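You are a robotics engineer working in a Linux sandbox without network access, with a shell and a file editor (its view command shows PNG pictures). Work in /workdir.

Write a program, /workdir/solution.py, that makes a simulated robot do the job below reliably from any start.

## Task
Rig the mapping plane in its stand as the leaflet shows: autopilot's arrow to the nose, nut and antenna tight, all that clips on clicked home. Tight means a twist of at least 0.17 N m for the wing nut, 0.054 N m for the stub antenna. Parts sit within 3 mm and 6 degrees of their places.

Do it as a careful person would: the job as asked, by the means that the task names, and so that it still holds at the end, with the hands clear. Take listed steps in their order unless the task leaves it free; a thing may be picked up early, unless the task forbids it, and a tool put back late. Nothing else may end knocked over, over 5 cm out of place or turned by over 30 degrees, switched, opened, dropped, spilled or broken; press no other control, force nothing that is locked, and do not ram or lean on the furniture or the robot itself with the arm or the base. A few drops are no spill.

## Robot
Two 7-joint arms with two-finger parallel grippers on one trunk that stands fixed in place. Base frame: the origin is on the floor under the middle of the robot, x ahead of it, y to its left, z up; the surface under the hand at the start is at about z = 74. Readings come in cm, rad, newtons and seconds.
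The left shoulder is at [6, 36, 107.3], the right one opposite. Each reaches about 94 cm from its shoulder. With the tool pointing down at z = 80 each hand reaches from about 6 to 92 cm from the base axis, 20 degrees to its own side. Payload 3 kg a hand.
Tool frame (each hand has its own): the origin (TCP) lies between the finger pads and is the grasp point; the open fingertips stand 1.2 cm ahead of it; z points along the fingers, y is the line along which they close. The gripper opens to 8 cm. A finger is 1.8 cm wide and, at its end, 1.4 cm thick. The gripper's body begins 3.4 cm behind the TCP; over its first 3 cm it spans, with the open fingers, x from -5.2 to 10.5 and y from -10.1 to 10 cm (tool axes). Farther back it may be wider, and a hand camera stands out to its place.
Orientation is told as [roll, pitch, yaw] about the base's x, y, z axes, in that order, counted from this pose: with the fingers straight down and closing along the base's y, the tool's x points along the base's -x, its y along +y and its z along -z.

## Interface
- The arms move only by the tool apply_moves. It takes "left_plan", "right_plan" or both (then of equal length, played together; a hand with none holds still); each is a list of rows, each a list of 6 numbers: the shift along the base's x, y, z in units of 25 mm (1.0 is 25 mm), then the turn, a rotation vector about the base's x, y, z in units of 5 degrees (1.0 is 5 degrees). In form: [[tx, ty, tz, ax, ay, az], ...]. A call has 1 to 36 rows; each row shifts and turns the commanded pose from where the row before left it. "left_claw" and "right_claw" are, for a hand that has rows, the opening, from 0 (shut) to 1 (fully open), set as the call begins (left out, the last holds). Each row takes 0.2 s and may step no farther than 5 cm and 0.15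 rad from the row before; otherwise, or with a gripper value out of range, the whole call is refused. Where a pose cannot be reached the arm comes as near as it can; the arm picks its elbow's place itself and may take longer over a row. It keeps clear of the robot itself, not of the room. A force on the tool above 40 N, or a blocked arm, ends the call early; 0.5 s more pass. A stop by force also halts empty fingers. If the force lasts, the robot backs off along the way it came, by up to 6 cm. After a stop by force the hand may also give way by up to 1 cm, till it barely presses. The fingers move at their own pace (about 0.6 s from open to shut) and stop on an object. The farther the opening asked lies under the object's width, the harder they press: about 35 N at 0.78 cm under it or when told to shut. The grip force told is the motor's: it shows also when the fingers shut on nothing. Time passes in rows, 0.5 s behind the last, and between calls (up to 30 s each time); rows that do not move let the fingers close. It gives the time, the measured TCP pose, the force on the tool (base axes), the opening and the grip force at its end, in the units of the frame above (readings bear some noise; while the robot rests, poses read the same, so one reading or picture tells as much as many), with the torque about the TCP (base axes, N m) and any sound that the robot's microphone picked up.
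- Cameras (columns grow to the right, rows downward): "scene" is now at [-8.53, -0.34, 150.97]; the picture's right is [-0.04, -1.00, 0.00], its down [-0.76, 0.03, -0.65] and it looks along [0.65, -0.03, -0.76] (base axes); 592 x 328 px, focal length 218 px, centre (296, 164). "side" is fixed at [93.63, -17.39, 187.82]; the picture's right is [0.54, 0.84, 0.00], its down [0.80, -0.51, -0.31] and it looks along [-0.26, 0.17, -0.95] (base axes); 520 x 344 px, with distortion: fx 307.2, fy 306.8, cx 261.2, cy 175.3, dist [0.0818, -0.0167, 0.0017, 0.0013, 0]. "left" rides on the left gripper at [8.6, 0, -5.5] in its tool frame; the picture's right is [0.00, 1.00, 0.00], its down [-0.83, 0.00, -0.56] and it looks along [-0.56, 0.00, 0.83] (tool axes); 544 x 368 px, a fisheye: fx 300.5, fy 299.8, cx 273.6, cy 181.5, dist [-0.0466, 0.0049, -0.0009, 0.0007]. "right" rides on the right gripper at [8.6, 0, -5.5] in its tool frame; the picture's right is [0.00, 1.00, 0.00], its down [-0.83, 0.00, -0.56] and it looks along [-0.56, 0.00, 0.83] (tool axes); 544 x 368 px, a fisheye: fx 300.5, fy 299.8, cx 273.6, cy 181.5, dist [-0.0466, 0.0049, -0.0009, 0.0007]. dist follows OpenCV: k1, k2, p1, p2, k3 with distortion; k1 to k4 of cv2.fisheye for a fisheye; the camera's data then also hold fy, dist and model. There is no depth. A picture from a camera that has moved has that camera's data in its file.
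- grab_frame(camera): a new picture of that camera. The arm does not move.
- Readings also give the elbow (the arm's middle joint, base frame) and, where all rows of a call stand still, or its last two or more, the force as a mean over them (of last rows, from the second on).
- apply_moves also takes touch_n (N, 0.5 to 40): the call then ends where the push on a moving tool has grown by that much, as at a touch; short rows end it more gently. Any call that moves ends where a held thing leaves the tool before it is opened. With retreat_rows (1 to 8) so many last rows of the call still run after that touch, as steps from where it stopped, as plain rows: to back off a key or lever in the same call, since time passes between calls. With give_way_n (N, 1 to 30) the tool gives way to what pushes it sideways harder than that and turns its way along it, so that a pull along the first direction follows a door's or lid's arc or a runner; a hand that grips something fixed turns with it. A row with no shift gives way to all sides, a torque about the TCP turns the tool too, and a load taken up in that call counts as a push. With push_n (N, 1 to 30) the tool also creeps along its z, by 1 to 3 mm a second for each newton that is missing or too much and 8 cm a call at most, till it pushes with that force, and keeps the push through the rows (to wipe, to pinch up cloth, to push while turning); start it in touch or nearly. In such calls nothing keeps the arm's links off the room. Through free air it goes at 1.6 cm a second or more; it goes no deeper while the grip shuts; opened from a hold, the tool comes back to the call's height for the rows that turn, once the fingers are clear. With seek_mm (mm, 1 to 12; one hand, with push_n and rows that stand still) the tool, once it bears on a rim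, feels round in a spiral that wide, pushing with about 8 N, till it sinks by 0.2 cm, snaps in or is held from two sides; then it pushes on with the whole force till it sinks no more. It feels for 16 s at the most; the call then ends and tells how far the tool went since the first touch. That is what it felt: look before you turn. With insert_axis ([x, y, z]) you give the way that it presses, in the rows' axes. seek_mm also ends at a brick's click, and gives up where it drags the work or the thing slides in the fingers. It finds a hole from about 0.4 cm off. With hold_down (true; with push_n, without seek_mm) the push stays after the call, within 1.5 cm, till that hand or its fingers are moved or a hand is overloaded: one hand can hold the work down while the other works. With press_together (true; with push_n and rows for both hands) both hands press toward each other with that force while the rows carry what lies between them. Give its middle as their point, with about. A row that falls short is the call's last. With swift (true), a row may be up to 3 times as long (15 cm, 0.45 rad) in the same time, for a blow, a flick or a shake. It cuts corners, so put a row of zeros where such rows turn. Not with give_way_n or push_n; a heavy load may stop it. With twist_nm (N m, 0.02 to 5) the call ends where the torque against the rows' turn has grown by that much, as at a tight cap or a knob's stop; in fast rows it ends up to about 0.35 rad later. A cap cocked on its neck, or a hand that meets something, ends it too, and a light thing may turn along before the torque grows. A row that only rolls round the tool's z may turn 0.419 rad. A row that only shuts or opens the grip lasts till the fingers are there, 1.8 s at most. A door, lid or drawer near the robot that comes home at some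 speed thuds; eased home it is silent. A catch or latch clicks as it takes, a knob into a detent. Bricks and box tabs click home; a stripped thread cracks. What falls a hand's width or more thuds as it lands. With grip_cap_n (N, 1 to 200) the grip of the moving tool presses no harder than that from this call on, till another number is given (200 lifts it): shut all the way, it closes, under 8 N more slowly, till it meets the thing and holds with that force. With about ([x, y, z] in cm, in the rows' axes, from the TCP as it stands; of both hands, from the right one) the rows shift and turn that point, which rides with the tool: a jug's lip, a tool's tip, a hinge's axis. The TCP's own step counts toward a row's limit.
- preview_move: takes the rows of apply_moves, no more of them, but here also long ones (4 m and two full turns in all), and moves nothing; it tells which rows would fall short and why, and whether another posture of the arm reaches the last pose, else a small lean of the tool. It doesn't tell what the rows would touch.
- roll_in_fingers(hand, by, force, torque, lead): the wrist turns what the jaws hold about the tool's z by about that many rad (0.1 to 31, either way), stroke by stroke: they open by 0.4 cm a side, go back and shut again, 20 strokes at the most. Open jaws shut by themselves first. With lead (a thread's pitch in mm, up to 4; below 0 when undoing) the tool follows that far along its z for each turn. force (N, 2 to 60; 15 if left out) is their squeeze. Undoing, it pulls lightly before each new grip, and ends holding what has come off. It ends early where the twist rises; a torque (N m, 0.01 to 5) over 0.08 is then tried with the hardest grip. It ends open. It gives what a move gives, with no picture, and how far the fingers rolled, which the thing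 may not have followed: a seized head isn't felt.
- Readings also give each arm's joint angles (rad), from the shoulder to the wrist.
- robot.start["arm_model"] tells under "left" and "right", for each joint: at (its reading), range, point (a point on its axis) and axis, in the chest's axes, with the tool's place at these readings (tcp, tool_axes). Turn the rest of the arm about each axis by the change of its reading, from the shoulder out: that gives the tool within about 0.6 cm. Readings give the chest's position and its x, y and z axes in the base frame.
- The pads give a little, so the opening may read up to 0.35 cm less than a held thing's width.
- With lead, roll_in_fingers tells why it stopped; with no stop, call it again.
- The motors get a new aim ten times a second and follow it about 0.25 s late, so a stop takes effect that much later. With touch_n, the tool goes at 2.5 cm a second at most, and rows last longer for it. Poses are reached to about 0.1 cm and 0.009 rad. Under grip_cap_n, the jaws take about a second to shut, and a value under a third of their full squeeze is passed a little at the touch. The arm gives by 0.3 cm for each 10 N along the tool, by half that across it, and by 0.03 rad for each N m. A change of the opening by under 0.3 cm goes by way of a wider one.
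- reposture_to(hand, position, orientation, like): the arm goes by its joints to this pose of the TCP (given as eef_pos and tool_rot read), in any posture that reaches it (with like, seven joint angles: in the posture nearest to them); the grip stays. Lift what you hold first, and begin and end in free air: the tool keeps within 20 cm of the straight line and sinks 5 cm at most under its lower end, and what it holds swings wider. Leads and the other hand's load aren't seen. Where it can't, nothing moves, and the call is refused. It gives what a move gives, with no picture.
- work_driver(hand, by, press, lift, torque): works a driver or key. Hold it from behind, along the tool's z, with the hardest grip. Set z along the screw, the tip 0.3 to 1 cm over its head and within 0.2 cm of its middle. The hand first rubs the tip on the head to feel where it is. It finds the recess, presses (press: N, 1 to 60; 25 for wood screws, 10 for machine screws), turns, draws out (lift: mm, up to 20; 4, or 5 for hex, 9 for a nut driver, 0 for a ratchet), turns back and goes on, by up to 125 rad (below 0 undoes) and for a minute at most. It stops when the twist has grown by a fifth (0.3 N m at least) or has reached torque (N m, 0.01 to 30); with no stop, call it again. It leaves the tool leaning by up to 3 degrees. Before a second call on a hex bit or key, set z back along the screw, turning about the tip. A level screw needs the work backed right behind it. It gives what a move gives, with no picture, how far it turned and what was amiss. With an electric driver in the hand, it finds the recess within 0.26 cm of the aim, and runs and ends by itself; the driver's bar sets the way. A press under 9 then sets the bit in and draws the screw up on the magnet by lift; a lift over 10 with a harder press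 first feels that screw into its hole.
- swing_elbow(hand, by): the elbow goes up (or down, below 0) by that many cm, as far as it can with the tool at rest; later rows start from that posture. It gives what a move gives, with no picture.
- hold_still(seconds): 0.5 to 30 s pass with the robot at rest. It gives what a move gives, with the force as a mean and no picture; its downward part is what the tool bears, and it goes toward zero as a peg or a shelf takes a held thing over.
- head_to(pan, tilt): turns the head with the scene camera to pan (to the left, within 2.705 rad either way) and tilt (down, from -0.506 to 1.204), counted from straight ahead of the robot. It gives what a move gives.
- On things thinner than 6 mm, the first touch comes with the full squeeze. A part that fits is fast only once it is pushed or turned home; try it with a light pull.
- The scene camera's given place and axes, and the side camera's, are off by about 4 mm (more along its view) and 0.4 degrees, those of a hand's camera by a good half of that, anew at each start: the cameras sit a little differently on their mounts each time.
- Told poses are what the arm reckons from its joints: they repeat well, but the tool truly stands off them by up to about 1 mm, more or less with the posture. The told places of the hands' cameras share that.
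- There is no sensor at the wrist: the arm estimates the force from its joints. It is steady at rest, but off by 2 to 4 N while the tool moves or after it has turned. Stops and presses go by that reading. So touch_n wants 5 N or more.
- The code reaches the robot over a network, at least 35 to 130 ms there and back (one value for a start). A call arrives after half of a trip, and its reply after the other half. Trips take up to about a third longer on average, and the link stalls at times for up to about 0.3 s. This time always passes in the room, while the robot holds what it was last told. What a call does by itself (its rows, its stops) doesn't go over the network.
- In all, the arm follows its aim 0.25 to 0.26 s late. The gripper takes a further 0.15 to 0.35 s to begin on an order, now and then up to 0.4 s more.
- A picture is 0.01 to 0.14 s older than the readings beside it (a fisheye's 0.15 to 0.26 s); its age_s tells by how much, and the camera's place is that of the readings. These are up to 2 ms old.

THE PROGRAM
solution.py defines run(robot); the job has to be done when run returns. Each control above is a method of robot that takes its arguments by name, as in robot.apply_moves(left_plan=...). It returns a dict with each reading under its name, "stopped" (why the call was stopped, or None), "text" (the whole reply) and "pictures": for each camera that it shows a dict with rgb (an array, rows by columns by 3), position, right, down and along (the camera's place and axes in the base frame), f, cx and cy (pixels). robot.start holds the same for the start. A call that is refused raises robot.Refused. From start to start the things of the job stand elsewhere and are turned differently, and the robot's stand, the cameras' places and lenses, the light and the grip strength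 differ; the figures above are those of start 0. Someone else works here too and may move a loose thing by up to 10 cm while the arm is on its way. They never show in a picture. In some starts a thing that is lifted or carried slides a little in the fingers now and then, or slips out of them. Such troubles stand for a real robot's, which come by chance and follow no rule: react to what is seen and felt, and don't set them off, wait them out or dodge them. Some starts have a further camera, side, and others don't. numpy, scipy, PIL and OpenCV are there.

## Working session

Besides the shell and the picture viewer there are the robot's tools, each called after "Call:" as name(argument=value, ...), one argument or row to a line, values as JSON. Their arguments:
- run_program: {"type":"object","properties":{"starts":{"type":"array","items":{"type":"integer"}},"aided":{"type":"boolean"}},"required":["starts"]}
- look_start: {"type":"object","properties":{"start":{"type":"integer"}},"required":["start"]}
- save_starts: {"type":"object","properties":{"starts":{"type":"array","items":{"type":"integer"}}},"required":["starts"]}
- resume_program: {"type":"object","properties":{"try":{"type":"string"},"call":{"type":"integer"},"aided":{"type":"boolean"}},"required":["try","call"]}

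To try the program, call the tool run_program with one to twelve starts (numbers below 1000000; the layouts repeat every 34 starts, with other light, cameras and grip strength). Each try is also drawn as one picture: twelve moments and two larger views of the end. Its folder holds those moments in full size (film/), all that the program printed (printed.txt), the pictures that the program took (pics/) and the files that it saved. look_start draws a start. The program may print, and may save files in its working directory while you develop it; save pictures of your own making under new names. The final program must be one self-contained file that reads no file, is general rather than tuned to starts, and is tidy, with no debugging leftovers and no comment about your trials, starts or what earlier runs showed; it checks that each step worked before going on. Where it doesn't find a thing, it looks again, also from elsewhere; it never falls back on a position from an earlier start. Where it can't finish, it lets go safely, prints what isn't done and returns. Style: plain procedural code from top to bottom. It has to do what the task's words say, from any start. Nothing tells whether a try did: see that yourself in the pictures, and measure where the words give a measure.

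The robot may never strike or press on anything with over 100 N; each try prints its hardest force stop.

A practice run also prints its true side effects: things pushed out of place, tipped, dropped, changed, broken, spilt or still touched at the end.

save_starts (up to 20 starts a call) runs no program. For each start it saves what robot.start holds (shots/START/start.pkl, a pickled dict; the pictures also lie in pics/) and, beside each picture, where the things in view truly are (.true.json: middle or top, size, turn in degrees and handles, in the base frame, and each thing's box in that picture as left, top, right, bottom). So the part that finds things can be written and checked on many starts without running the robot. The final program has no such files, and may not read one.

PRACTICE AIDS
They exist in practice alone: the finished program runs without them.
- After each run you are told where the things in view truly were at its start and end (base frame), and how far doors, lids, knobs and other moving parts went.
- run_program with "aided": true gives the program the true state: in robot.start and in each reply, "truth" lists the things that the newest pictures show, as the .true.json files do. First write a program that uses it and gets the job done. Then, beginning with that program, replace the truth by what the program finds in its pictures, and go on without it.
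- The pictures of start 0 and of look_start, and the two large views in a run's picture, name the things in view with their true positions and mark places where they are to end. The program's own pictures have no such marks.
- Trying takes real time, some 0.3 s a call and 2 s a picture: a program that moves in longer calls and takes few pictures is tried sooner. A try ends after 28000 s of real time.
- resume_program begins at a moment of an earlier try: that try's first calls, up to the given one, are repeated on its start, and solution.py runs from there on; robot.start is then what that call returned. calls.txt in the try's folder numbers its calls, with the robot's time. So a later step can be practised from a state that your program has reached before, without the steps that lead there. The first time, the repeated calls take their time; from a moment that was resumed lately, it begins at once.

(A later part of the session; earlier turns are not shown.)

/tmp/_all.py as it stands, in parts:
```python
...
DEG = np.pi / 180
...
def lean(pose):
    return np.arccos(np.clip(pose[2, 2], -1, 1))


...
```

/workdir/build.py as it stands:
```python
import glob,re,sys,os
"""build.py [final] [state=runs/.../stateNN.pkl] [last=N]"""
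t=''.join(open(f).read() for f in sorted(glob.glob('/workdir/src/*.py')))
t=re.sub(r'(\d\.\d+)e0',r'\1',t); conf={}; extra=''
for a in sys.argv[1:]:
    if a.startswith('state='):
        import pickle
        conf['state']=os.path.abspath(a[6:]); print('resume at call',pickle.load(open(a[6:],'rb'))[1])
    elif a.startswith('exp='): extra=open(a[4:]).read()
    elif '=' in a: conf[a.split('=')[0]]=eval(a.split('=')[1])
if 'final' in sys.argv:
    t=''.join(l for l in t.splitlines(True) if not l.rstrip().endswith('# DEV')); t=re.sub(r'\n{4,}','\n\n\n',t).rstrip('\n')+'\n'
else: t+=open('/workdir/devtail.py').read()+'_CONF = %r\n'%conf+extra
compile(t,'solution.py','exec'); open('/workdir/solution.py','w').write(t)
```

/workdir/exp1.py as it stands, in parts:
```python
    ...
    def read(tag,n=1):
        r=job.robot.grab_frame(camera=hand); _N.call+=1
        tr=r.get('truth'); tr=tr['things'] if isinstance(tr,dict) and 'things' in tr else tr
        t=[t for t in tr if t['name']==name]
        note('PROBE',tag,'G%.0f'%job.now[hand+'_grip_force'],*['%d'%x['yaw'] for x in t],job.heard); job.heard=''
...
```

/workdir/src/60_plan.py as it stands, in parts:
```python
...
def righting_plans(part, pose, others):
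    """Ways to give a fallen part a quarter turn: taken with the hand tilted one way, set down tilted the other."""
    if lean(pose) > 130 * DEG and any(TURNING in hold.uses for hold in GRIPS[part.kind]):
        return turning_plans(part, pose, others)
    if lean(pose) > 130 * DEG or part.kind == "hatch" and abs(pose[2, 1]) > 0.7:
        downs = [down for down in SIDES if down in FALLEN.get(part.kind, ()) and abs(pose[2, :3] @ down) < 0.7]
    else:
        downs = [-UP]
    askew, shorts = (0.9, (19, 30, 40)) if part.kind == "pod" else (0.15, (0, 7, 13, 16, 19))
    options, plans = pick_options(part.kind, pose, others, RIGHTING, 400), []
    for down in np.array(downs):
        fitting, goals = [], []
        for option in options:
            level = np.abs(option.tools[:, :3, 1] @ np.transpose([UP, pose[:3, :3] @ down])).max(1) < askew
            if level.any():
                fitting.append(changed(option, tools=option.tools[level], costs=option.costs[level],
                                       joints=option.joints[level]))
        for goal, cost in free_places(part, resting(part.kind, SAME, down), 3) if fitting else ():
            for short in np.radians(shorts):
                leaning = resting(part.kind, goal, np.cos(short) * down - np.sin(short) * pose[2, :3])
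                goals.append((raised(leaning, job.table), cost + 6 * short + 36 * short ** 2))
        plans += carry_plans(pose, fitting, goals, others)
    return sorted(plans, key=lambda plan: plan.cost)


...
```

```bash
cd /workdir && cat src/80_handle.py; cat t3.py; cat t_right.py
```

```text
# ---------------------------------------------------------------- handling

def approach(part, tool, opening, over):
    """Come down over a part in two stages, fitting it anew at each; tool is in the part's frame."""
    travel(job.hand, raised(part.pose @ tool, 12), opening)
    views = [take_view(job.hand)]
    there = refit(part, views, (12, 6, 3))
    if there:
        glide(job.hand, [raised(part.pose @ tool, over + 4), raised(part.pose @ tool, over)], pace=2.1, rest=1)
        views.append(take_view(job.hand))
        there = refit(part, views, (8, 4, 3))
    gone = [part] * (not there) + [other for view in views for other in strayed(view) if not other.doubted]
    for other in gone:
        other.doubted = True
        lose(other)
    if gone:
        raise Trouble(f"the {gone[0].kind} is not where it was")


def roomy_opening(tool, width, others, spares):
    """The first opening, so much wider than the part, at which the fingers have the most room."""
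    def leeway(spare):
        fingers = carry(tool, finger_points(width + spare))
        return max(margins_kept(fingers, height_maps(others)[:3]) * (fingers[:, 2].min() > job.table + 0.05),
                   0.5 * (spare == spares[-1]))

    return width + max(spares, key=leeway)


def take_hold(part, plan):
    hand, hold = plan.hand, plan.hold
    note("pick", part.kind, hand, "cost", plan.cost, hold.point, "w", hold.width, "ASKEW" * (ASKEW in hold.uses), "tilt", slant(part.pose @ plan.tool) / DEG, "to", plan.goal[:3, 3], "lean", lean(part.pose) / DEG, lean(plan.goal) / DEG)  # DEV
    work_with(hand)
    top = carry(part.pose, MODELS[part.kind].corners)[:, 2].max()
    over = np.clip(top - carry(part.pose @ plan.tool, PAD_CORNERS)[:, 2].min() + 0.8, 2.5, 4.8)
    approach(part, plan.tool, roomy_opening(part.pose @ plan.tool, hold.width, poses_of(part), (1.4, 0.9, 0.5)), over)
    tool = part.pose @ plan.tool
    move(hand, [tool], pace=0.45, touch_n=10)
    if length(tool_pose(hand)[:3, 3] - tool[:3, 3]) > 0.35:
        lose(part)
        raise Trouble(f"the fingers did not get around the {part.kind}")
    move(hand, [], rest=2, opening=0)
    tool, width = tool_pose(hand), job.now[hand + "_gripper_width"]
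    held = inverse(tool) @ part.pose
    held = shift(y=-carry(held, hold.point)[1]) @ held
    lose(part)
    if not max((hold.width - 0.7) * (ASKEW not in hold.uses), 0.15) < width < hold.width + 0.35:
        raise Trouble(f"the fingers did not close on the {part.kind}")
    job.load = Record(part=part, hold=hold, held=held, width=width, origin=tool @ held)
    job.heard = ""


def pick_up(part, plan):
    take_hold(part, plan)
    if part.kind.endswith("wing"):
        for hidden in job.things:
            if hidden.pose is None and hidden.kind in GRIPS:
                hidden.last_seen = part.last_seen
    glide(job.hand, [raised(job.aim[job.hand], 0.6), raised(job.aim[job.hand], 3)], pace=1.3)
    job.load.width = job.now[job.hand + "_gripper_width"]
    check_load()


def check_load():
    if job.now[job.hand + "_gripper_width"] < 0.15:
        raise Trouble(f"the {job.load.part.kind} slipped out")


def release(spares=(0.8,)):
    """Open the fingers and draw them up off the part."""
    hand = job.hand
    opening = roomy_opening(job.aim[hand], job.load.width, poses_of(), spares)
    job.load.part.pose, job.load = tool_pose(hand) @ job.load.held, None
    move(hand, [], rest=2, opening=opening, grip_cap_n=200)
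    glide(hand, [raised(job.aim[hand], 1), raised(job.aim[hand], 7)], pace=2.1, rest=1)


def set_down(goal):
    """Stand the held part on the table. If the hand cannot level it, it rocks onto its foot in a light grip."""
    hand, part = job.hand, job.load.part
    unsure = ASKEW in job.load.hold.uses or not is_upright(job.load.origin)
    tool = goal @ inverse(job.load.held)
    travel(hand, raised(tool, 10))
    unsure |= not refit_load([take_view(hand)])
    pose, corners = tool @ job.load.held, MODELS[part.kind].corners
    for share in (1, 0.5, 0):
        goal = nudged(pose, np.r_[0, 0, 0, share * turn_between(pose, at_rest(part.kind, pose))], tool[:3, 3])
        goal = raised(goal, job.table - carry(goal, corners)[:, 2].min())
        if stance_costs(hand, [raised(goal, 0.15) @ inverse(job.load.held)], job.load.width,
                        height_maps(poses_of()))[0][0] < np.inf:
            break
    tool, flat = goal @ inverse(job.load.held), raised(at_rest(part.kind, goal), job.table)
    note("set down", "share", share, "leaning", length(turn_between(goal, flat)) / DEG, "unsure", unsure)  # DEV
    glide(hand, [raised(tool, 4)], pace=2.1)
    if not move(hand, [raised(tool, 0.6)], pace=0.4, touch_n=8):
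        move(hand, [raised(tool, -0.8)], pace=0.15, touch_n=6)
    check_load()
    if length(turn_between(goal, flat)) > 4 * DEG:
        move(hand, [], rest=2, opening=0, grip_cap_n=3)
        move(hand, rocking_path(part.kind, job.aim[hand] @ job.load.held, job.aim[hand]), rest=1)
    release((1.6, 0.8))
    part.pose = flat
    if not refit(part, [take_view(hand)], (12, 6, 3)):
        lose(part)
    elif unsure:
        examine(part, 0.6)


def put_back():
    """Set the held part down on bare table, or else where it came from."""
    load = job.load
    option = Record(hand=job.hand, hold=load.hold, tools=(load.origin @ inverse(load.held))[None], costs=np.zeros(1),
                    joints=joints_now(job.hand)[None])
    places = free_places(load.part, raised(at_rest(load.part.kind, load.origin), 0.2), 4)
    plan = best_onward(load.part, carry_plans(load.origin, [option], places, poses_of()))
    set_down(plan.goal if plan else load.origin)


def let_go():
    """Get the working hand empty and up in the air, without letting anything fall."""
    hand = job.hand
    for _ in range(3):
        if job.load and job.now[hand + "_gripper_width"] >= 0.15:
            with contextlib.suppress(Trouble):
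                put_back()
    if job.load:
        job.load.part.last_seen, job.load = tool_pose(hand)[:3, 3], None
    move(hand, [], rest=2, opening=max(job.now[hand + "_gripper_width"] + 0.6, job.opening[hand]), grip_cap_n=200)
    move(hand, [raised(job.aim[hand], max(job.table + 16 - job.aim[hand][2, 3], 2))], pace=2.0)


def slide(part, plan):
    note("slide", part.kind, plan.hand, plan.way, "tilt", slant(part.pose @ plan.tool) / DEG)  # DEV
    hand = plan.hand
    work_with(hand)
    approach(part, plan.tool, 0, 3.0)
    tool = part.pose @ plan.tool
    glide(hand, [raised(tool, 0.6)], pace=1.0)
    move(hand, [raised(tool, -0.5)], pace=0.12, touch_n=6)
    stopped = move(hand, [shift(*plan.way) @ job.aim[hand]], pace=0.35, push_n=7, insert_axis=[0, 0, -1])
    part.pose = shift(*(job.aim[hand] - tool)[:2, 3]) @ part.pose
    if stopped:
        lose(part)
        raise Trouble(stopped)
    glide(hand, [raised(job.aim[hand], 12)], pace=2.5)
    move(hand, [], rest=2, opening=WIDEST)
    score, part.pose = settle([take_view(hand)], part.kind, part.pose, poses_of(part))
    note("slid", score)  # DEV
    if score < 0.5:
        lose(part)


# ---------------------------------------------------------------- seating

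def lookout(step, tool):
    """A pose high over the seat from which the camera sees much of the base, past the held part."""
    base, hand = thing_called(step.base), job.hand
    points = carry(base.pose, MODELS[base.kind].edge_points[::3])
    points = points[length(points - seat_pose(step)[:3, 3]) < 9]
    offsets = np.vstack([box((0, -5), (0, 5, -5, 10, -10), [0]) @ tool[:3, :3].T, (-3, 0, 0)])
    tools = [shift(x, y, step.depth + 7) @ tool for x, y, _ in offsets]
    maps, model = height_maps(poses_of()), MODELS[step.kind]
    costs = stance_costs(hand, tools, job.load.width, maps)[0] + 0.06 * length(offsets)
    costs += 9 * (margins_kept(placed(tools, carry(job.load.held, model.skin[model.skin_picks])), maps[3:]) == 0)
    for k, pose in enumerate(tools):
        view = changed(job.last_view, tool=pose, pose=pose @ job.mount[hand], fingers=finger_poses(job.load.width),
                       load=[(step.kind, pose @ job.load.held)])
        costs[k] -= np.log(in_sight(view, points, near_to(poses_of(), step.kind, seat_pose(step))).sum() + 5)
    return tools[costs.argmin()]


def lower_in(step, goal):
    """Lower the held part toward the goal till it bears."""
    hand = job.hand
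    tool, foot = goal @ inverse(job.load.held), job.load.held[:3, 3]
    above = raised(tool, step.depth + 0.55)
    glide(hand, [raised(above, 0.7), above], pace=0.6, rest=1)
    miss = np.r_[carry(above, foot) - carry(tool_pose(hand), foot), turn_between(tool_pose(hand), above)]
    note("miss", miss[:3], miss[3:] / DEG)  # DEV
    tool = nudged(tool, 0.7 * miss, carry(tool, foot))
    move(hand, [raised(tool, step.depth + 0.25)], pace=0.2)
    note("above", carry(tool_pose(hand), foot) - goal[:3, 3])  # DEV
    move(hand, [raised(tool, (seat_pose(step) - goal)[2, 3] - 0.6)], pace=0.14, touch_n=6)
    check_load()
    note("touch", carry(tool_pose(hand), foot) - seat_pose(step)[:3, 3])  # DEV


def has_entered(step, slack):
    """Whether the held part has clicked, or sunk onto its thread or to its seat, less this slack."""
    height = (tool_pose(job.hand) @ job.load.held - seat_pose(step))[2, 3]
    return "snap" in job.heard or height < (0.7 if step.kind in TWIST else 0.25 + slack)


def bring_in(step, goal):
    """Bring the held part over its seat, measure both, and lower it in."""
    hand, base = job.hand, thing_called(step.base)
    place = inverse(base.pose) @ goal
    travel(hand, lookout(step, goal @ inverse(job.load.held)))
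    views = []

    def measure(reaches):
        views.append(take_view(hand))
        seen = refit_load(views)
        refit(base, views, reaches)
        held = job.load.held
        tool = base.pose @ place @ inverse(held)
        room = stance_costs(hand, [shift(-0.3, 0, 0.3) @ tool, tool], job.load.width,
                            height_maps(poses_of())[[0, 0, 1, 2]])[0].min() < np.inf
        if not seen or not room or step.kind in TWIST and max(length(held[:2, 3]), 4 * length(held[:2, 2])) > 0.25:
            raise Trouble(f"the {step.kind} has slid in the fingers")
        return tool

    tool = measure((10, 5, 3))
    for offset in (0, 0, 0.15, -0.15):
        over = max(job.aim[hand][2, 3] - tool[2, 3] - 2, step.depth + 2.2)
        glide(hand, [raised(tool, over), raised(tool, step.depth + 2.2)], pace=2.1, rest=1)
        tool = measure((6, 4, 3))
        job.heard = ""
        lower_in(step, shift(offset) @ base.pose @ place)
        if not has_entered(step, 2.5 * lean(goal)):
            move(hand, [], rest=4, push_n=10, seek_mm=3, insert_axis=[0, 0, -1])
            check_load()
            note("seek", (tool_pose(hand) @ job.load.held - seat_pose(step))[:3, 3])  # DEV
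        if has_entered(step, np.clip(9 * (lean(goal) - 0.03), 2.5 * lean(goal), 1.0)):
            return
        glide(hand, [raised(job.aim[hand], step.depth + 1)], pace=0.6)
        views.clear()
    raise Trouble(f"the {step.kind} does not go in")


def press_home(step):
    """Press the held part into its seat. A clip must be heard to click, or else hold against a light pull."""
    hand, start = job.hand, job.aim[job.hand]
    for depth in (0.65, 0.95):
        move(hand, [raised(start, -depth)], pace=0.15, rest=1)
        move(hand, [start])
        if step.kind not in CLIPS or "snap" in job.heard:
            return
    if not move(hand, [raised(start, 0.9)], pace=0.1, touch_n=9):
        raise Trouble(f"the {step.kind} did not click home")
    move(hand, [raised(start, -0.65), start], pace=0.15)


def screw_down(step):
    """Run the held part down its thread, then turn on in a firm grip till the pads slip on it.

    It is tight when, after that, the twist asked for is there before it turns.
    """
    hand, start = job.hand, job.aim[job.hand]
    start = raised(start, seat_pose(step)[2, 3] + job.load.hold.floor + 1.45 - start[2, 3])
    snug = False
    for _ in range(9):
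        reply = call("roll_in_fingers", hand=hand, by=31, force=22, torque=1.25 * TWIST[step.kind], lead=0.8)
        job.aim[hand] = tool_pose(hand)
        firm = "twist" in (reply["stopped"] or "")
        if firm and snug and abs(float(re.search(r"rolled: (\S+)", reply["text"])[1])) < 0.5:
            return
        snug = firm
        wrist = SIDE[hand] * (joints_now(hand)[6] - job.arms[hand].ranges[6].mean())
        square = start @ turn(z=turn_between(start, job.aim[hand]) @ start[:3, 2] + snug * np.clip(wrist - 0.6, -2, 0))
        glide(hand, [square], pace=0.2, rest=1)
        if snug:
            move(hand, [], rest=7, opening=0, grip_cap_n=30)
            check_load()
            move(hand, [square @ turn(z=angle * DEG) for angle in range(5, 71, 5)])
            move(hand, [], rest=2, opening=job.load.width + 1.0, grip_cap_n=200)
    raise Trouble(f"the {step.kind} does not get tight")


def is_in_place(step, pose, slack=0.45):
    """Whether the part lies at its seat, as nearly as the pictures can tell."""
    model, home = MODELS[step.kind], seat_pose(step)
    angle = min(length(turn_between(home @ alike, pose)) for alike in step.turns) if len(step.turns) < 3 else lean(pose)
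    return length(carry(pose, model.middle) - carry(home, model.middle)) < slack and angle < 8 * DEG


def sits_right(step, part):
    """Look at a part that was put in; when in doubt, look again from other sides."""
    base, hand = thing_called(step.base), job.hand
    alike = min(step.turns, key=lambda alike: length(turn_between(seat_pose(step) @ alike, part.pose)))
    views = [take_view(hand)]
    for spread in ([0.1, 0.1, 0.3, 0.05, 0.05, 0.05], [0.3, 0.3, 0.6, 0.12, 0.12, 0.1]):
        refit(base, views, (6, 4, 3))
        part.pose = seat_pose(step) @ alike
        others = near_to(poses_of(part), part.kind, part.pose)
        fits = [fit_pose(views, part.kind, raised(part.pose, up), spread, others, (10, 6, 3)) for up in (0, 0.8)]
        scores = [agreement(views, part.kind, fit, others) - handicap for fit, handicap in zip(fits, (0, 0.08))]
        seen = fits[np.argmax(scores)]
        note("sits", (inverse(part.pose) @ seen)[:3, 3], turn_between(part.pose, seen) / DEG, scores, job.heard)  # DEV
        if max(scores) > 0.35 and is_in_place(step, seen):
            return True
        if len(views) == 1:
            views += look_around(middle_of(part), 13.0, 17, 3)
    part.pose = seen
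    if max(scores) < 0.35:
        lose(part)
    return False


def press_flat(step, part):
    """If a plate has stuck on its pins, press it down with a fingertip on either side of them."""
    if part.pose is None or length((part.pose - seat_pose(step))[:2, 3]) > 0.5:
        return False
    options = pick_options(part.kind, seat_pose(step), poses_of(part), PRESSING, 1)
    if not options:
        return False
    hand, tool = options[0].hand, options[0].tools[0]
    note("press flat", hand, slant(tool) / DEG)  # DEV
    work_with(hand)
    travel(hand, raised(tool, 7), 1.5)
    glide(hand, [raised(tool, step.depth + 0.5)], pace=1.5)
    move(hand, [raised(tool, -0.4)], pace=0.14, touch_n=14)
    glide(hand, [raised(tool, 7)], pace=2.1, rest=1)
    return True


def put_in(step, part, plan):
    """Take the part to its seat, make it fast and make sure of it."""
    if is_in_place(step, part.pose):
        take_hold(part, plan)
    else:
        pick_up(part, plan)
        bring_in(step, plan.goal)
    if step.kind in TWIST:
        try:
            screw_down(step)
        finally:
            release()
    else:
        if lean(plan.goal) < 5 * DEG:
            press_home(step)
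        release()
    if not (sits_right(step, part) or press_flat(step, part) and sits_right(step, part)):
        raise Trouble(f"the {part.kind} does not sit right")
    part.seated = True
from sim import *
from dbg1 import setup
rng=np.random.default_rng(int(sys.argv[1]))
for kind in sys.argv[3:]:
  for i in range(int(sys.argv[2])):
    s=rng.choice(sorted(WW)); F=setup(s)
    ps=[t for t in loose_parts() if t.kind==kind]
    if not ps: continue
    p=ps[rng.integers(len(ps))]; n=p.step
    for t in loose_parts():
        if t.step<n: t.pose=seat_pose(STEPS[t.step]); t.seated=True
        t.staged=True
    down=FALLEN[kind][rng.integers(len(FALLEN[kind]))]
    room=room_around(poses_of(p))
    for _ in range(1000):
        f=rng.random(); c=f*middle_of(p)+(1-f)*seat_pose(STEPS[n])[:3,3]+rng.normal(0,4,3)
        pose=raised(shift(*c[:2])@turn(z=rng.random()*6.3)@resting(kind,SAME,down),job.table)
        if room[map_cells(carry(pose,MODELS[kind].skin))].min()>0.1: break
    p.pose=pose; t=time.time(); print(s,kind,down,(pose-F)[:2,3].round(),end=': ')
    try:
        for k in range(8):
            if advance(n): print('OK',end=' '); break
        else: print('!!LOOP',end=' ')
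    except Trouble as e: print('!!FAIL',e,end=' ')
    print('%.0fs'%(time.time()-t),flush=True)
from dbg1 import *
import sys
for kind in sys.argv[1:]:
  for down in FALLEN[kind]:
    out=[]
    for yaw in range(0,360,45):
        F=setup(0)
        p=thing_called(kind)
        for t in loose_parts():
            if t is not p: t.pose=seat_pose(STEPS[t.step]); t.seated=True
        p.pose=raised(shift(70,-38)@turn(z=yaw*DEG)@resting(kind,SAME,down),job.table)
        t=time.time(); pl=righting_plans(p,p.pose,poses_of(p))
        u=p.pose[:3,2]
        out.append('%.0fs '%(time.time()-t)+'%d:'%(np.arctan2(u[1],u[0])/DEG)+('%.1f t%.0f s%.0f L%.0f x%+.1f'%(pl[0].cost,slant(p.pose@pl[0].tool)/DEG,slant(pl[0].goal@pl[0].tool)/DEG,lean(pl[0].goal)/DEG,(pl[0].goal@pl[0].tool)[2,0]) if pl else '-'))
    print(kind,down,' | '.join(out),flush=True)
```

```bash
cd /workdir && cat src/00_head.py src/40_search.py; cat sim.py dbg1.py | head -80
```

```text
"""Rig the mapping plane in its stand, in the order of the leaflet.

Every thing on the table has a model made of convex solids. The hand cameras
find the things by colour and fit the models to the edges in the pictures. A
planner picks a hand and a grip that clear everything else, each part is
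measured in the fingers and against its seat before it goes in, and each seat
is checked afterwards. Lengths are in cm, angles in rad, poses are 4 x 4
matrices.
"""
import contextlib
import functools
import itertools
import re
from types import SimpleNamespace as Record

import cv2
import numpy as np
from scipy.spatial import ConvexHull, KDTree
from scipy.spatial.transform import Rotation

cv2.setNumThreads(1)


def agreement(views, kind, pose, others=()):
    """How well the pictures show the thing at this pose, from 0 to 1, by its outline and its paints."""
    model = MODELS[kind]
    picks = model.skin_picks
    drawn, outline = 0.0, 1.5
    painted, counted = np.zeros(len(PAINTS)), np.zeros(len(PAINTS))
    for view in views:
        cue = edge_cues(view, kind, pose, others, 3)
        if not cue:
            continue
        slack = 1.0 + 0.04 * length(cue.pull)[:, None]
        match = (cue.strength * (0.4 + 0.6 * cue.own) * np.exp(-0.5 * (cue.offsets / slack) ** 2)).max(1)
        drawn += (cue.weight * np.minimum(1.5 * match, 1))[cue.outline].sum()
        outline += cue.weight[cue.outline].sum()
        eye = carry(inverse(pose), view.pose[:3, 3])
        rays = eye - model.skin[picks]
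        seen = picks[(rays * model.skin_normals[picks]).sum(1) > 0.25 * length(rays)]
        seen = seen[~hidden_by(model, SAME, model.skin[seen], eye, -0.012)]
        seen = seen[in_sight(view, carry(pose, model.skin[seen]), others)]
        if len(seen):
            paints = model.skin_colours[seen]
            rgb = sample(view.image, project(view, carry(pose, model.skin[seen])))
            painted += np.bincount(paints, likeness(view, rgb, paints), len(PAINTS))
            counted += np.bincount(paints, minlength=len(PAINTS))
    shares = np.sqrt(counted + 1e-9)
    return drawn / outline * (painted / shares).sum() / shares.sum()


# ---------------------------------------------------------------- finding things by their paints

CELL, LAYER, LAYERS = 0.4, 0.7, 13


def paint_volume(views, low, high, table):
    """For a grid over the table, the mean odds of each paint in the pictures that show a cell."""
    xs, ys = (np.arange(low[k], high[k], CELL, dtype=np.float32) for k in (0, 1))
    points = np.stack(np.meshgrid(xs, ys, np.float32(table), indexing="ij"), -1)[:, :, 0]
    sums = np.zeros((LAYERS, len(xs), len(ys), len(PAINTS) + 1), np.uint16)
    for view in views:
        odds = paint_odds(view, cv2.resize(view.image, None, fx=0.5, fy=0.5, interpolation=cv2.INTER_AREA))
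        odds = np.dstack([odds, np.ones_like(odds[..., 0])])
        free = np.ones(odds.shape[:2], np.uint8)
        for finger in view.fingers:
            for _, corners in SHAPES["finger"][0]:
                outline = project(view, carry(view.tool @ finger, corners)) / 2
                cv2.fillConvexPoly(free, cv2.convexHull(outline.round().astype(np.int32)), 0)
        odds *= free[..., None]
        for layer in range(LAYERS):
            points[..., 2] = table + layer * LAYER
            pixels = project(view, points)
            rays = points - view.pose[:3, 3].astype(np.float32)
            weight = 1500 * in_picture(view, pixels, 8) * (rays[..., 2] ** 2 / (rays * rays).sum(-1)) ** 1.5
            sums[layer] += (sample(odds, pixels / 2 - 0.25) * weight[..., None]).astype(np.uint16)
    odds = np.array([(255.0 * layer[..., :-1] / (layer[..., -1:] + 30.0)).astype(np.uint8) for layer in sums])
    bare = cv2.morphologyEx((odds[0, ..., TEAL] > 160).astype(np.uint8), cv2.MORPH_OPEN, np.ones((5, 5), np.uint8))
    top = np.zeros_like(bare)
    if bare.any():
        cv2.fillConvexPoly(top, cv2.convexHull(cv2.findNonZero(bare)), 1)
    return Record(odds=np.ascontiguousarray(odds.transpose(3, 0, 1, 2)), corner=np.array([*low, table]), top=top)


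def stencil(kind, stance):
    """Points just inside the thing that show their paint, and points beside it that must not."""
    if kind == "leaflet":
        sheet = box((1, 3), np.linspace(-20.3, 20.3, 20), [0])
        table = np.vstack([box([-1], np.linspace(-20, 20, 20), [0]), box(range(8), span(21.8), [0])])
        return ((np.vstack([sheet, table]), np.repeat([WHITE, TEAL], [len(sheet), len(table)])),
                (table, np.full(len(table), WHITE)))
    model = MODELS[kind]
    points, normals = carry(stance, model.skin), model.skin_normals @ stance[:3, :3].T
    low = points[:, 2] < LAYER * (LAYERS - 0.5) - 0.2
    picks = np.random.default_rng(0).permutation(np.flatnonzero(low & (normals[:, 2] > -0.3)))[:600]
    picks = picks[~hidden_by(model, stance, points[picks] + 0.1 * normals[picks], 1000 * UP, 0)]
    paints = model.skin_colours[picks]
    beside = (points[picks, None] + ring(0, 0, 0, 0.75, 8)).reshape(-1, 3)
    plan = KDTree(points[thinned(points * [1, 1, 0], 0.2), :2])
    outside = np.flatnonzero(plan.query(beside[:, :2])[0] > 0.68)
    outside = outside[spread_out(beside[outside], 40)]
    groups = [picks[paints == paint] for paint in set(paints)]
    share = 80 / sum(len(group) ** 0.7 for group in groups)
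    inside = np.concatenate([group[spread_out(points[group], int(share * len(group) ** 0.7))] for group in groups])
    return (points[inside] - 0.2 * normals[inside], model.skin_colours[inside]), (beside[outside], paints[outside // 8])


def likely_poses(volume, kind, stance, count):
    """The places and headings at which the thing, resting that way up, best suits the paints seen."""
    groups = stencil(kind, stance)
    middle = groups[0][0].mean(0) * [1, 1, 0]
    radius = max(length((points - middle)[:, :2]).max() for points, _ in groups)
    pad = int(radius / CELL) + 2
    size = volume.top.shape
    padded = {paint: np.pad(volume.odds[paint], ((0, 0), (pad, pad), (pad, pad)))
              for paint in set(groups[0][1]) | set(groups[1][1])}
    best, headings = np.full(size, -1.0, np.float32), np.zeros(size, np.float32)
    for angle in np.linspace(0, 2 * np.pi, 4 * int(np.clip(2 * radius, 5, 28)), endpoint=False):
        score = np.zeros(size, np.float32)
        for (points, paints), weight in zip(groups, (1.0, -0.6)):
            cells = np.round(carry(turn(z=angle), points - middle) / [CELL, CELL, LAYER]).astype(int) + [pad, pad, 0]
            total = np.zeros(size, np.uint16)
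            for (i, j, layer), paint in zip(cells, paints):
                total += padded[paint][max(layer, 0), i:i + size[0], j:j + size[1]]
            score += total * np.float32(weight / 255 / len(points))
        headings[score > best] = angle
        best = np.maximum(best, score)
    poses, best = [], best * volume.top
    while len(poses) < count and best.max() > 0.12:
        i, j = np.unravel_index(best.argmax(), size)
        poses.append(shift(*volume.corner + [i * CELL, j * CELL, 0]) @ turn(z=headings[i, j])
                     @ shift(*-middle) @ stance)
        cv2.circle(best, (int(j), int(i)), int(np.clip(0.5 * radius, 1.5, 3.0) / CELL), -1.0, -1)
    return poses


def strike_out(volume, kind, pose):
    """Take a found thing's paints out of the volume, so that nothing else is seen in them."""
    model = MODELS[kind]
    cells = np.round((carry(pose, model.skin) - volume.corner)[:, :2] / CELL).astype(int)
    within = ((cells >= 0) & (cells < volume.top.shape)).all(1)
    for paint in set(model.skin_colours):
        covered = np.zeros(volume.top.shape, np.uint8)
        covered[tuple(cells[within & (model.skin_colours == paint)].T)] = 1
        volume.odds[paint] *= 1 - cv2.dilate(covered, np.ones((3, 3), np.uint8))


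def resting(kind, pose, down):
    """The pose tipped about the thing's lowest corner till that direction of it points down, and stood on z = 0."""
    corners = carry(pose, MODELS[kind].corners)
    pose = nudged(pose, np.r_[0, 0, 0, turn_onto(pose[:3, :3] @ down, -UP)], corners[corners[:, 2].argmin()])
    return raised(pose, -carry(pose, MODELS[kind].corners)[:, 2].min())


# The directions of a part that may point down after a fall.
SIDES, TOP = [(0, 1, 0), (1, 0, 0), (0, -1, 0), (-1, 0, 0)], [(0, 0, 1)]
FALLEN = {**dict.fromkeys(("battery", "camera", "autopilot", "hatch", "servo", "gps", "nut"), SIDES + TOP),
          "green wing": TOP, "red wing": TOP, "pod": TOP + [(0.46, 0.87, -0.2), (0.46, -0.87, -0.2)],
          "winglet": [(0, 1, 0.08), (0, -1, 0.08), (0.99, 0, -0.143), (-0.852, 0, 0.523)],
          "fin": [(0, 1, 0.08), (0, -1, 0.08), (1, 0, -0.049), (-0.913, 0, 0.408)],
          "antenna": [(0, 1, 0.1), (0, -1, 0.1)]}
ANY_SIDE = [down for down in itertools.product((-1, 0, 1), repeat=3) if any(down)]


def at_rest(kind, pose):
    """How the part settles on z = 0 from this pose."""
    return resting(kind, pose, min([-UP, *FALLEN.get(kind, ())], key=lambda down: pose[2, :3] @ down))


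def is_propped(kind, pose):
    """Whether the part leans on something."""
    return length(turn_between(pose, at_rest(kind, pose))) > 3 * DEG


FLAT = [1.0, 1.0, 0.08, 0.01, 0.01, 0.3]
LOOSE = [1.0, 1.0, 1.0, 0.25, 0.25, 0.3]
LOOK_ALIKE = {"autopilot": (90, 180, 270), "camera": (90,), "winglet": (180,), "fin": (180,), "tailplane": (180,)}


def share_in_sight(view, kind, pose, others):
    model = MODELS[kind]
    return in_sight(view, carry(pose, model.skin[model.skin_picks[::5]]), others).mean()


def best_views(views, kind, pose, others, count):
    """The views that show most of the thing."""
    middle = carry(pose, MODELS[kind].middle)
    worth = [share_in_sight(view, kind, pose, others) / length(middle - view.pose[:3, 3]) ** 2 for view in views]
    return [views[k] for k in np.argsort(worth)[::-1][:count] if worth[k] > 0]


def near_to(others, kind, pose, distance=8.0):
    middle = carry(pose, MODELS[kind].middle)
    return [(other, place) for other, place in others if length(carry(place, MODELS[other].middle) - middle)
            < MODELS[kind].radius + MODELS[other].radius + distance]


def settle(views, kind, pose, others, spread=FLAT):
    """The best fit from a rough pose, with the poses that look like it tried too, and its agreement."""
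    others = near_to(others, kind, pose)
    views = best_views(views, kind, pose, others, 4)
    if kind.endswith("wing"):
        starts = [raised(pose, 1.0) @ turn(y=tilt * DEG) for tilt in (0, -16, 16)] + [pose]
        fits = [fit_pose(views, kind, start, LOOSE, others, (14, 10, 6, 3)) for start in starts]
    elif spread is LOOSE:
        fits = [fit_pose(views, kind, pose, LOOSE, others, (14, 10, 6, 3))]
    else:
        first = fit_pose(views, kind, pose, FLAT, others, (8, 5, 3))
        pivot = first[:3, 3] if is_upright(first) else carry(first, MODELS[kind].middle)
        starts = [nudged(first, np.r_[0, 0, 0, 0, 0, angle * DEG], pivot) for angle in LOOK_ALIKE.get(kind, ())]
        fits = [first] + [fit_pose(views, kind, start, FLAT, others, (8, 5, 3)) for start in starts]
    return max(((agreement(views, kind, fit, others), fit) for fit in fits), key=lambda pair: pair[0])


def rough_poses(volume, kind, count, fallen):
    """Rounds of poses to try, and how freely to fit them. A fallen part may lie any way up, or lean."""
    def tipped(downs):
        return [pose for down in downs for pose in likely_poses(volume, kind, resting(kind, SAME, down), 2)]

    if fallen:
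        yield tipped([-UP, *FALLEN.get(kind, ())]), FLAT
    for pose in likely_poses(volume, kind, SAME, count + 6):
        yield [pose], FLAT
    if fallen:
        yield tipped(ANY_SIDE), LOOSE


def runs_through(kind, pose, others):
    """Whether much of the thing would lie inside another."""
    model = MODELS[kind]
    points, middle = carry(pose, model.skin[model.skin_picks[::5]]), carry(pose, model.middle)
    return any(hidden_by(MODELS[other], place, points, middle, -0.4).mean() > 0.3 for other, place in others)


def find(views, volume, kind, count, others, fallen=False):
    """Poses of up to so many things of a kind besides the known others."""
    fits = []
    for starts, spread in rough_poses(volume, kind, count, fallen):
        fits += [fit for start in starts for fit in [settle(views, kind, start, others, spread)]
                 if volume.corner[2] > job.table + 1 or not runs_through(kind, fit[1], others)]
        fits.sort(key=lambda pair: -pair[0])
        middles = np.array([carry(pose, MODELS[kind].middle) for _, pose in fits])
        fits = [fit for k, fit in enumerate(fits) if (length(middles[:k] - middles[k]) > 0.6 * MODELS[kind].radius).all()]
        if sum(score > 0.6 for score, _ in fits) >= count:
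            break
    DEBUG[kind] = [round(float(f[0]), 2) for f in fits]  # DEV
    poses = [pose for score, pose in fits[:count] if score > 0.35]
    for pose in poses:
        strike_out(volume, kind, pose)
    return poses


# The height of the face that bears a print, or the hatch's peg.
MARKED = {"battery": 3.3, "camera": 3.3, "autopilot": 3.25, "gps": 1.4, "hatch": 2.6}


def top_marks(views, kind, pose, others):
    """From -1 where the part's top looks blank to 1 where it shows its mark; 0 if it is out of sight."""
    grid = np.linspace(-0.9, 0.9, 31)
    points, votes = carry(pose, box(grid, grid, [MARKED.get(kind, 0)])), []
    for view in views if kind in MARKED else ():
        ray = view.pose[:3, 3] - points.mean(0)
        if ray @ pose[:3, 2] > 0.3 * length(ray) and in_sight(view, points[::7], others).all():
            red, _, blue = np.log(sample(view.image, project(view, points)) + 25.0).T.reshape(3, 31, 31)
            face = red - blue if kind == "hatch" else red
            detail = cv2.GaussianBlur(face, None, 1.0) - cv2.GaussianBlur(face, None, 3.2)
            votes.append(np.clip((detail[3:-3, 3:-3].std() - 0.038) / 0.02, -1, 1))
            DEBUG.setdefault("marks", []).append(round(float(detail[3:-3, 3:-3].std()), 3))  # DEV
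    return np.mean(votes) if votes else 0.0


def which_way_up(views, kind, pose, others, table):
    """The best fit with any side of the part down at this place, or leaning on something, and its score."""
    model, fits = MODELS[kind], []
    middle, level = carry(pose, model.middle), max(carry(pose, model.corners)[:, 2].min(), table)

    def judged(start, spread, handicap):
        fit = fit_pose(views, kind, start, spread, others, (14, 8, 5, 3))
        handicap += 0.3 * max(table - 0.25 - carry(fit, model.corners)[:, 2].min(), 0)
        return agreement(views, kind, fit, others) + 0.2 * top_marks(views, kind, fit, others) - handicap, fit

    for quarter in Rotation.create_group("O").as_rotvec():
        start = nudged(pose, np.r_[0, 0, 0, pose[:3, :3] @ quarter], middle)
        lying = raised(at_rest(kind, start), level)
        if length(turn_between(start, lying)) < 36 * DEG:
            fits.append(judged(lying, FLAT, 0.02 * (not is_upright(lying))))
    fits.sort(key=lambda pair: -pair[0])
    DEBUG["way"] = [(round(float(s), 2), int(lean(f) / DEG + 0.5)) for s, f in fits[:12]]  # DEV
    starts = [pose] + [fit for _, fit in fits[:3]]
    fits += [judged(start @ turn(x=roll * DEG), LOOSE, 0.05) for start in starts for roll in (0, 20, -20)]
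    return max(fits, key=lambda pair: pair[0])


DEBUG = {}  # DEV
from dev import *
import dev
st=pickle.load(open('shots/0/start.pkl','rb')); dev.survey=lambda:0; begin(Record(start=st)); WW=pickle.load(open('worlds.pkl','rb'))
def pick(part,plan):
    job.load=Record(part=part,plan=plan,tilt=slant(part.pose@plan.tool)/DEG,cost=0); job.hand=plan.hand
def down(goal): l=job.load; print(f'[{l.part.kind} t{l.tilt:.0f}'+(' ASKEW %.1f'%l.plan.hold.cost+str(l.plan.hold.ways[0].round(1))+' f%.1f'%l.plan.hold.floor)*(ASKEW in l.plan.hold.uses)+']',end=' '); l.part.pose=raised(at_rest(l.part.kind,goal),job.table); job.load=None; lean(goal)%(np.pi/2)>.3 and print(f"L{lean(goal)/DEG:.0f} s{slant(goal@l.plan.tool)/DEG:.0f}",end=" ")
def put(step,part,plan):
    pick(part,plan); goal=plan.goal
    l=job.load; l.part.pose=seat_pose(step); l.part.seated=True; job.load=None
    if l.plan.cost>4.5 or lean(goal)>.02: print(f'{l.part.kind}({l.plan.cost:.1f} t{l.tilt:.0f} L{lean(goal)/DEG:.0f})',end=' ')
def sl(part,plan): print(f'[SLIDE {part.kind} {length(plan.way):.0f} t{slant(part.pose@plan.tool)/DEG:.0f}]',end=' '); part.pose=shift(*plan.way)@part.pose
dev.pick_up,dev.set_down,dev.put_in,dev.slide=pick,down,put,sl
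def play(W):
    job.things=[new_thing(*w) for w in W]; job.top=np.zeros(MAP_SIZE,bool); F=W[0][1]
    a,b=map_cells(np.array([[F[0,3]-25.5,F[1,3]-70],[F[0,3]+47,F[1,3]+70]])); job.top[a[0]:a[1],b[0]:b[1]]=1
    for n in {t.step for t in loose_parts()}: part_for(n)
    for n,step in enumerate(STEPS):
        if not any(t.kind==step.kind for t in loose_parts()): job.things.append(new_thing(step.kind,seat_pose(step))); job.things[-1].seated=True; continue
        try:
            for i in range(14):
                if advance(n): break
            else: raise Trouble('loop')
        except Trouble as e:
            p=part_for(n); print('!!FAIL',step.kind,e,middle_of(p).round(),end=' '); p.pose=seat_pose(step); p.seated=True
if __name__=='__main__':
  for s in map(int,sys.argv[1:]):
    if s in WW: t=time.time(); print(s,end=': '); play(WW[s]); print('%.0fs'%(time.time()-t),flush=True)
from sim import *
def setup(s):
    W=WW[s]
    job.things=[new_thing(*w) for w in W]; job.top=np.zeros(MAP_SIZE,bool); F=W[0][1]
    a,b=map_cells(np.array([[F[0,3]-30,F[1,3]-66],[F[0,3]+45,F[1,3]+66]])); job.top[a[0]:a[1],b[0]:b[1]]=1
    for n in {t.step for t in loose_parts()}: part_for(n)
    return F
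if __name__=='__main__':
  for s in sorted(WW):
    F=setup(s); out=[]
    for p in loose_parts():
        c=pick_cost(p.kind,p.pose,rigged_up_to(0))
        if c>3:
            L=inverse(F)@p.pose
            out.append('%s %.1f (%.1f,%.1f,%.0f°)'%(p.kind,c,L[0,3],L[1,3],heading(L)/DEG))
    print(s,F[:2,3].round(),out,flush=True)
```

```bash
cd /workdir && cat ed.py && python - <<'E'
from ed import *
import inspect
t=open('src/60_plan.py').read()
old='''    askew, shorts = (0.9, (19, 30, 40)) if part.kind == "pod" else (0.15, (0, 7, 13, 16, 19))
'''
new='''    askew = 0.9 if part.kind == "pod" else 0.15
    shorts = (19, 30, 40) if part.kind == "pod" or 105 * DEG < lean(pose) < 130 * DEG else (0, 7, 13, 16, 19)
'''
assert old in t
open('src/60_plan.py','w').write(t.replace(old,new))
E
cat dev.py | head -5; timeout 500 python t_right.py winglet fin
```

```text
"""rep(file, name, text): replace a top-level function; sub(file, old, new): replace a unique string"""
import glob,re
def path(f): return glob.glob(f'/workdir/src/{f}*.py')[0]
def rep(new):
    new=new.strip('\n'); fn=re.match(r'def (\w+)',new).group(1)
    for p in sorted(glob.glob('/workdir/src/*.py')):
        t=open(p).read(); m=re.search(r'^def '+fn+r'\(',t,re.M)
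        if m:
            b=t.find('\n\n\n',m.start()); b=len(t.rstrip('\n')) if b<0 else b
            open(p,'w').write(t[:m.start()]+new+t[b:]); return
    raise KeyError(fn)
def drop(fn):
    for p in sorted(glob.glob('/workdir/src/*.py')):
        t=open(p).read(); m=re.search(r'^def '+fn+r'\(',t,re.M)
        if m:
            b=t.find('\n\n\n',m.start())
            open(p,'w').write(t[:m.start()]+t[b+3:] if b>=0 else t[:m.start()].rstrip('\n')+'\n'); return
    raise KeyError(fn)
def sub(old,new,n=1):
    hits=[p for p in sorted(glob.glob('/workdir/src/*.py')) if old in open(p).read()]
    assert sum(open(p).read().count(old) for p in hits)==n or (n==0 and hits),(old,hits,sum(open(p).read().count(old) for p in hits))
    for p in hits:
        t=open(p).read(); open(p,'w').write(t.replace(old,new))
import os
os.environ['OPENBLAS_NUM_THREADS']='1'
import glob,pickle,re,sys,time,numpy as np,cv2
from meas import stack,frame,gam
np.set_printoptions(precision=3,suppress=True,linewidth=170)
winglet (0, 1, 0.08) 0s 90:- | 0s 135:- | 0s 180:- | 0s -135:- | 0s -90:- | 0s -45:- | 0s 0:- | 0s 44:-
winglet (0, -1, 0.08) 0s -90:- | 0s -45:2.9 t30 s48 L16 x+0.7 | 0s 0:3.0 t30 s48 L16 x+0.7 | 0s 45:- | 0s 90:- | 0s 135:- | 0s 180:- | 0s -135:-
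winglet (0.99, 0, -0.143) 1s 0:-1.9 t24 s58 L0 x+0.8 | 1s 45:-0.9 t36 s46 L0 x-0.7 | 0s 90:- | 0s 135:- | 0s 180:- | 0s -135:- | 1s -90:-0.2 t16 s66 L0 x+0.9 | 1s -45:-1.6 t24 s58 L0 x+0.8
winglet (-0.852, 0, 0.523) 0s 180:- | 1s -135:11.9 t24 s62 L35 x+0.9 | 0s -90:11.2 t24 s62 L35 x+0.9 | 0s -45:11.2 t24 s62 L35 x+0.9 | 0s 0:11.8 t24 s62 L35 x+0.9 | 0s 44:12.0 t30 s56 L35 x-0.8 | 0s 89:12.0 t30 s56 L35 x-0.8 | 0s 135:13.7 t30 s56 L35 x-0.8
fin (0, 1, 0.08) 0s 90:- | 0s 135:- | 0s 180:- | 0s -135:- | 0s -90:- | 0s -45:3.4 t30 s48 L16 x+0.7 | 0s 0:3.4 t30 s48 L16 x+0.7 | 0s 44:-
fin (0, -1, 0.08) 0s -90:- | 0s -45:- | 0s 0:- | 0s 45:- | 0s 90:- | 0s 135:- | 0s 180:- | 0s -135:-
fin (1, 0, -0.049) 0s 0:-0.0 t16 s64 L7 x+0.9 | 0s 45:-0.8 t24 s63 L0 x-0.9 | 0s 90:-0.3 t24 s56 L7 x-0.8 | 1s 135:0.1 t36 s51 L0 x-0.8 | 0s 180:2.6 t8 s66 L13 x+0.9 | 1s -135:-0.8 t24 s63 L0 x+0.9 | 1s -90:-1.2 t36 s51 L0 x+0.8 | 1s -45:-1.1 t24 s63 L0 x+0.9
fin (-0.913, 0, 0.408) 0s 180:- | 0s -135:- | 0s -90:5.9 t24 s70 L20 x+0.9 | 1s -45:4.9 t36 s58 L20 x-0.8 | 1s 0:5.0 t24 s70 L20 x+0.9 | 0s 44:5.7 t30 s64 L20 x-0.9 | 0s 89:- | 0s 135:-
```

```bash
cd /workdir && (timeout 500 python t3.py 11 10 winglet > /tmp/a.txt & timeout 500 python t3.py 12 10 fin > /tmp/b.txt; wait); cut -c1-260 /tmp/a.txt /tmp/b.txt
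```

```text
4 winglet (-0.852, 0, 0.523) [ 8. 15.]: [winglet t24] L35 s62 OK 1s
16 winglet (0.99, 0, -0.143) [ 18. -22.]: [winglet t0] L18 s64 OK 1s
28 winglet (-0.852, 0, 0.523) [-2. 31.]: [winglet t30] L35 s56 OK 1s
12 winglet (0.99, 0, -0.143) [6. 9.]: [SLIDE winglet 9 t27] [winglet t8] OK 1s
0 winglet (0, 1, 0.08) [-2. 29.]: [winglet t46] OK 1s
15 winglet (0, -1, 0.08) [ 14. -25.]: [winglet t0] [winglet t30] OK 1s
16 winglet (0, -1, 0.08) [ 10. -16.]: !!FAIL there is no way to get at the winglet 2s
33 winglet (0, 1, 0.08) [  6. -19.]: [tailplane t24] [SLIDE winglet 9 t12] [winglet t0] [winglet t46] OK 5s
16 winglet (0.99, 0, -0.143) [ 10. -21.]: [SLIDE winglet 9 t14] [winglet t16] OK 2s
21 winglet (0, 1, 0.08) [ 14. -21.]: [winglet t8] [winglet t30] OK 1s
20 fin (0, -1, 0.08) [ -6. -28.]: [SLIDE fin 2 t0] [fin t24] L19 s51 OK 3s
11 fin (1, 0, -0.049) [ 25. -42.]: fin(5.8 t46 L0) OK 0s
1 fin (-0.913, 0, 0.408) [  6. -24.]: !!FAIL there is no way to get at the fin 0s
24 fin (1, 0, -0.049) [ 12. -14.]: [fin t10 ASKEW 1.2[-0.2  1.   0.2] f6.3] L87 s10 [fin t8] OK 2s
33 fin (-0.913, 0, 0.408) [-13. -32.]: [fin t16 ASKEW 2.0[0.2 0.9 0.3] f6.2] L114 s16 [fin t46] L20 s48 OK 5s
10 fin (0, -1, 0.08) [ 10. -18.]: [SLIDE fin 9 t30] [fin t0] [fin t30] OK 4s
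5 fin (1, 0, -0.049) [ 32. -26.]: [fin t18 ASKEW 2.0[-0.2  0.9 -0.3] f6.2] L87 s18 [fin t8] OK 2s
27 fin (0, 1, 0.08) [-14. -23.]: [fin t30] OK 1s
28 fin (-0.913, 0, 0.408) [ 18. -11.]: !!FAIL there is no way to get at the fin 0s
11 fin (1, 0, -0.049) [ 18. -13.]: [fin t0] L19 s69 OK 1s
```

```bash
cd /workdir && (timeout 560 python sim.py $(seq 0 2 33) > /tmp/a.txt & timeout 560 python sim.py $(seq 1 2 33) > /tmp/b.txt; wait); cat /tmp/a.txt /tmp/b.txt | grep -c . ; grep -h FAIL /tmp/a.txt /tmp/b.txt | cut -c1-400; python build.py
```

```text
34
```

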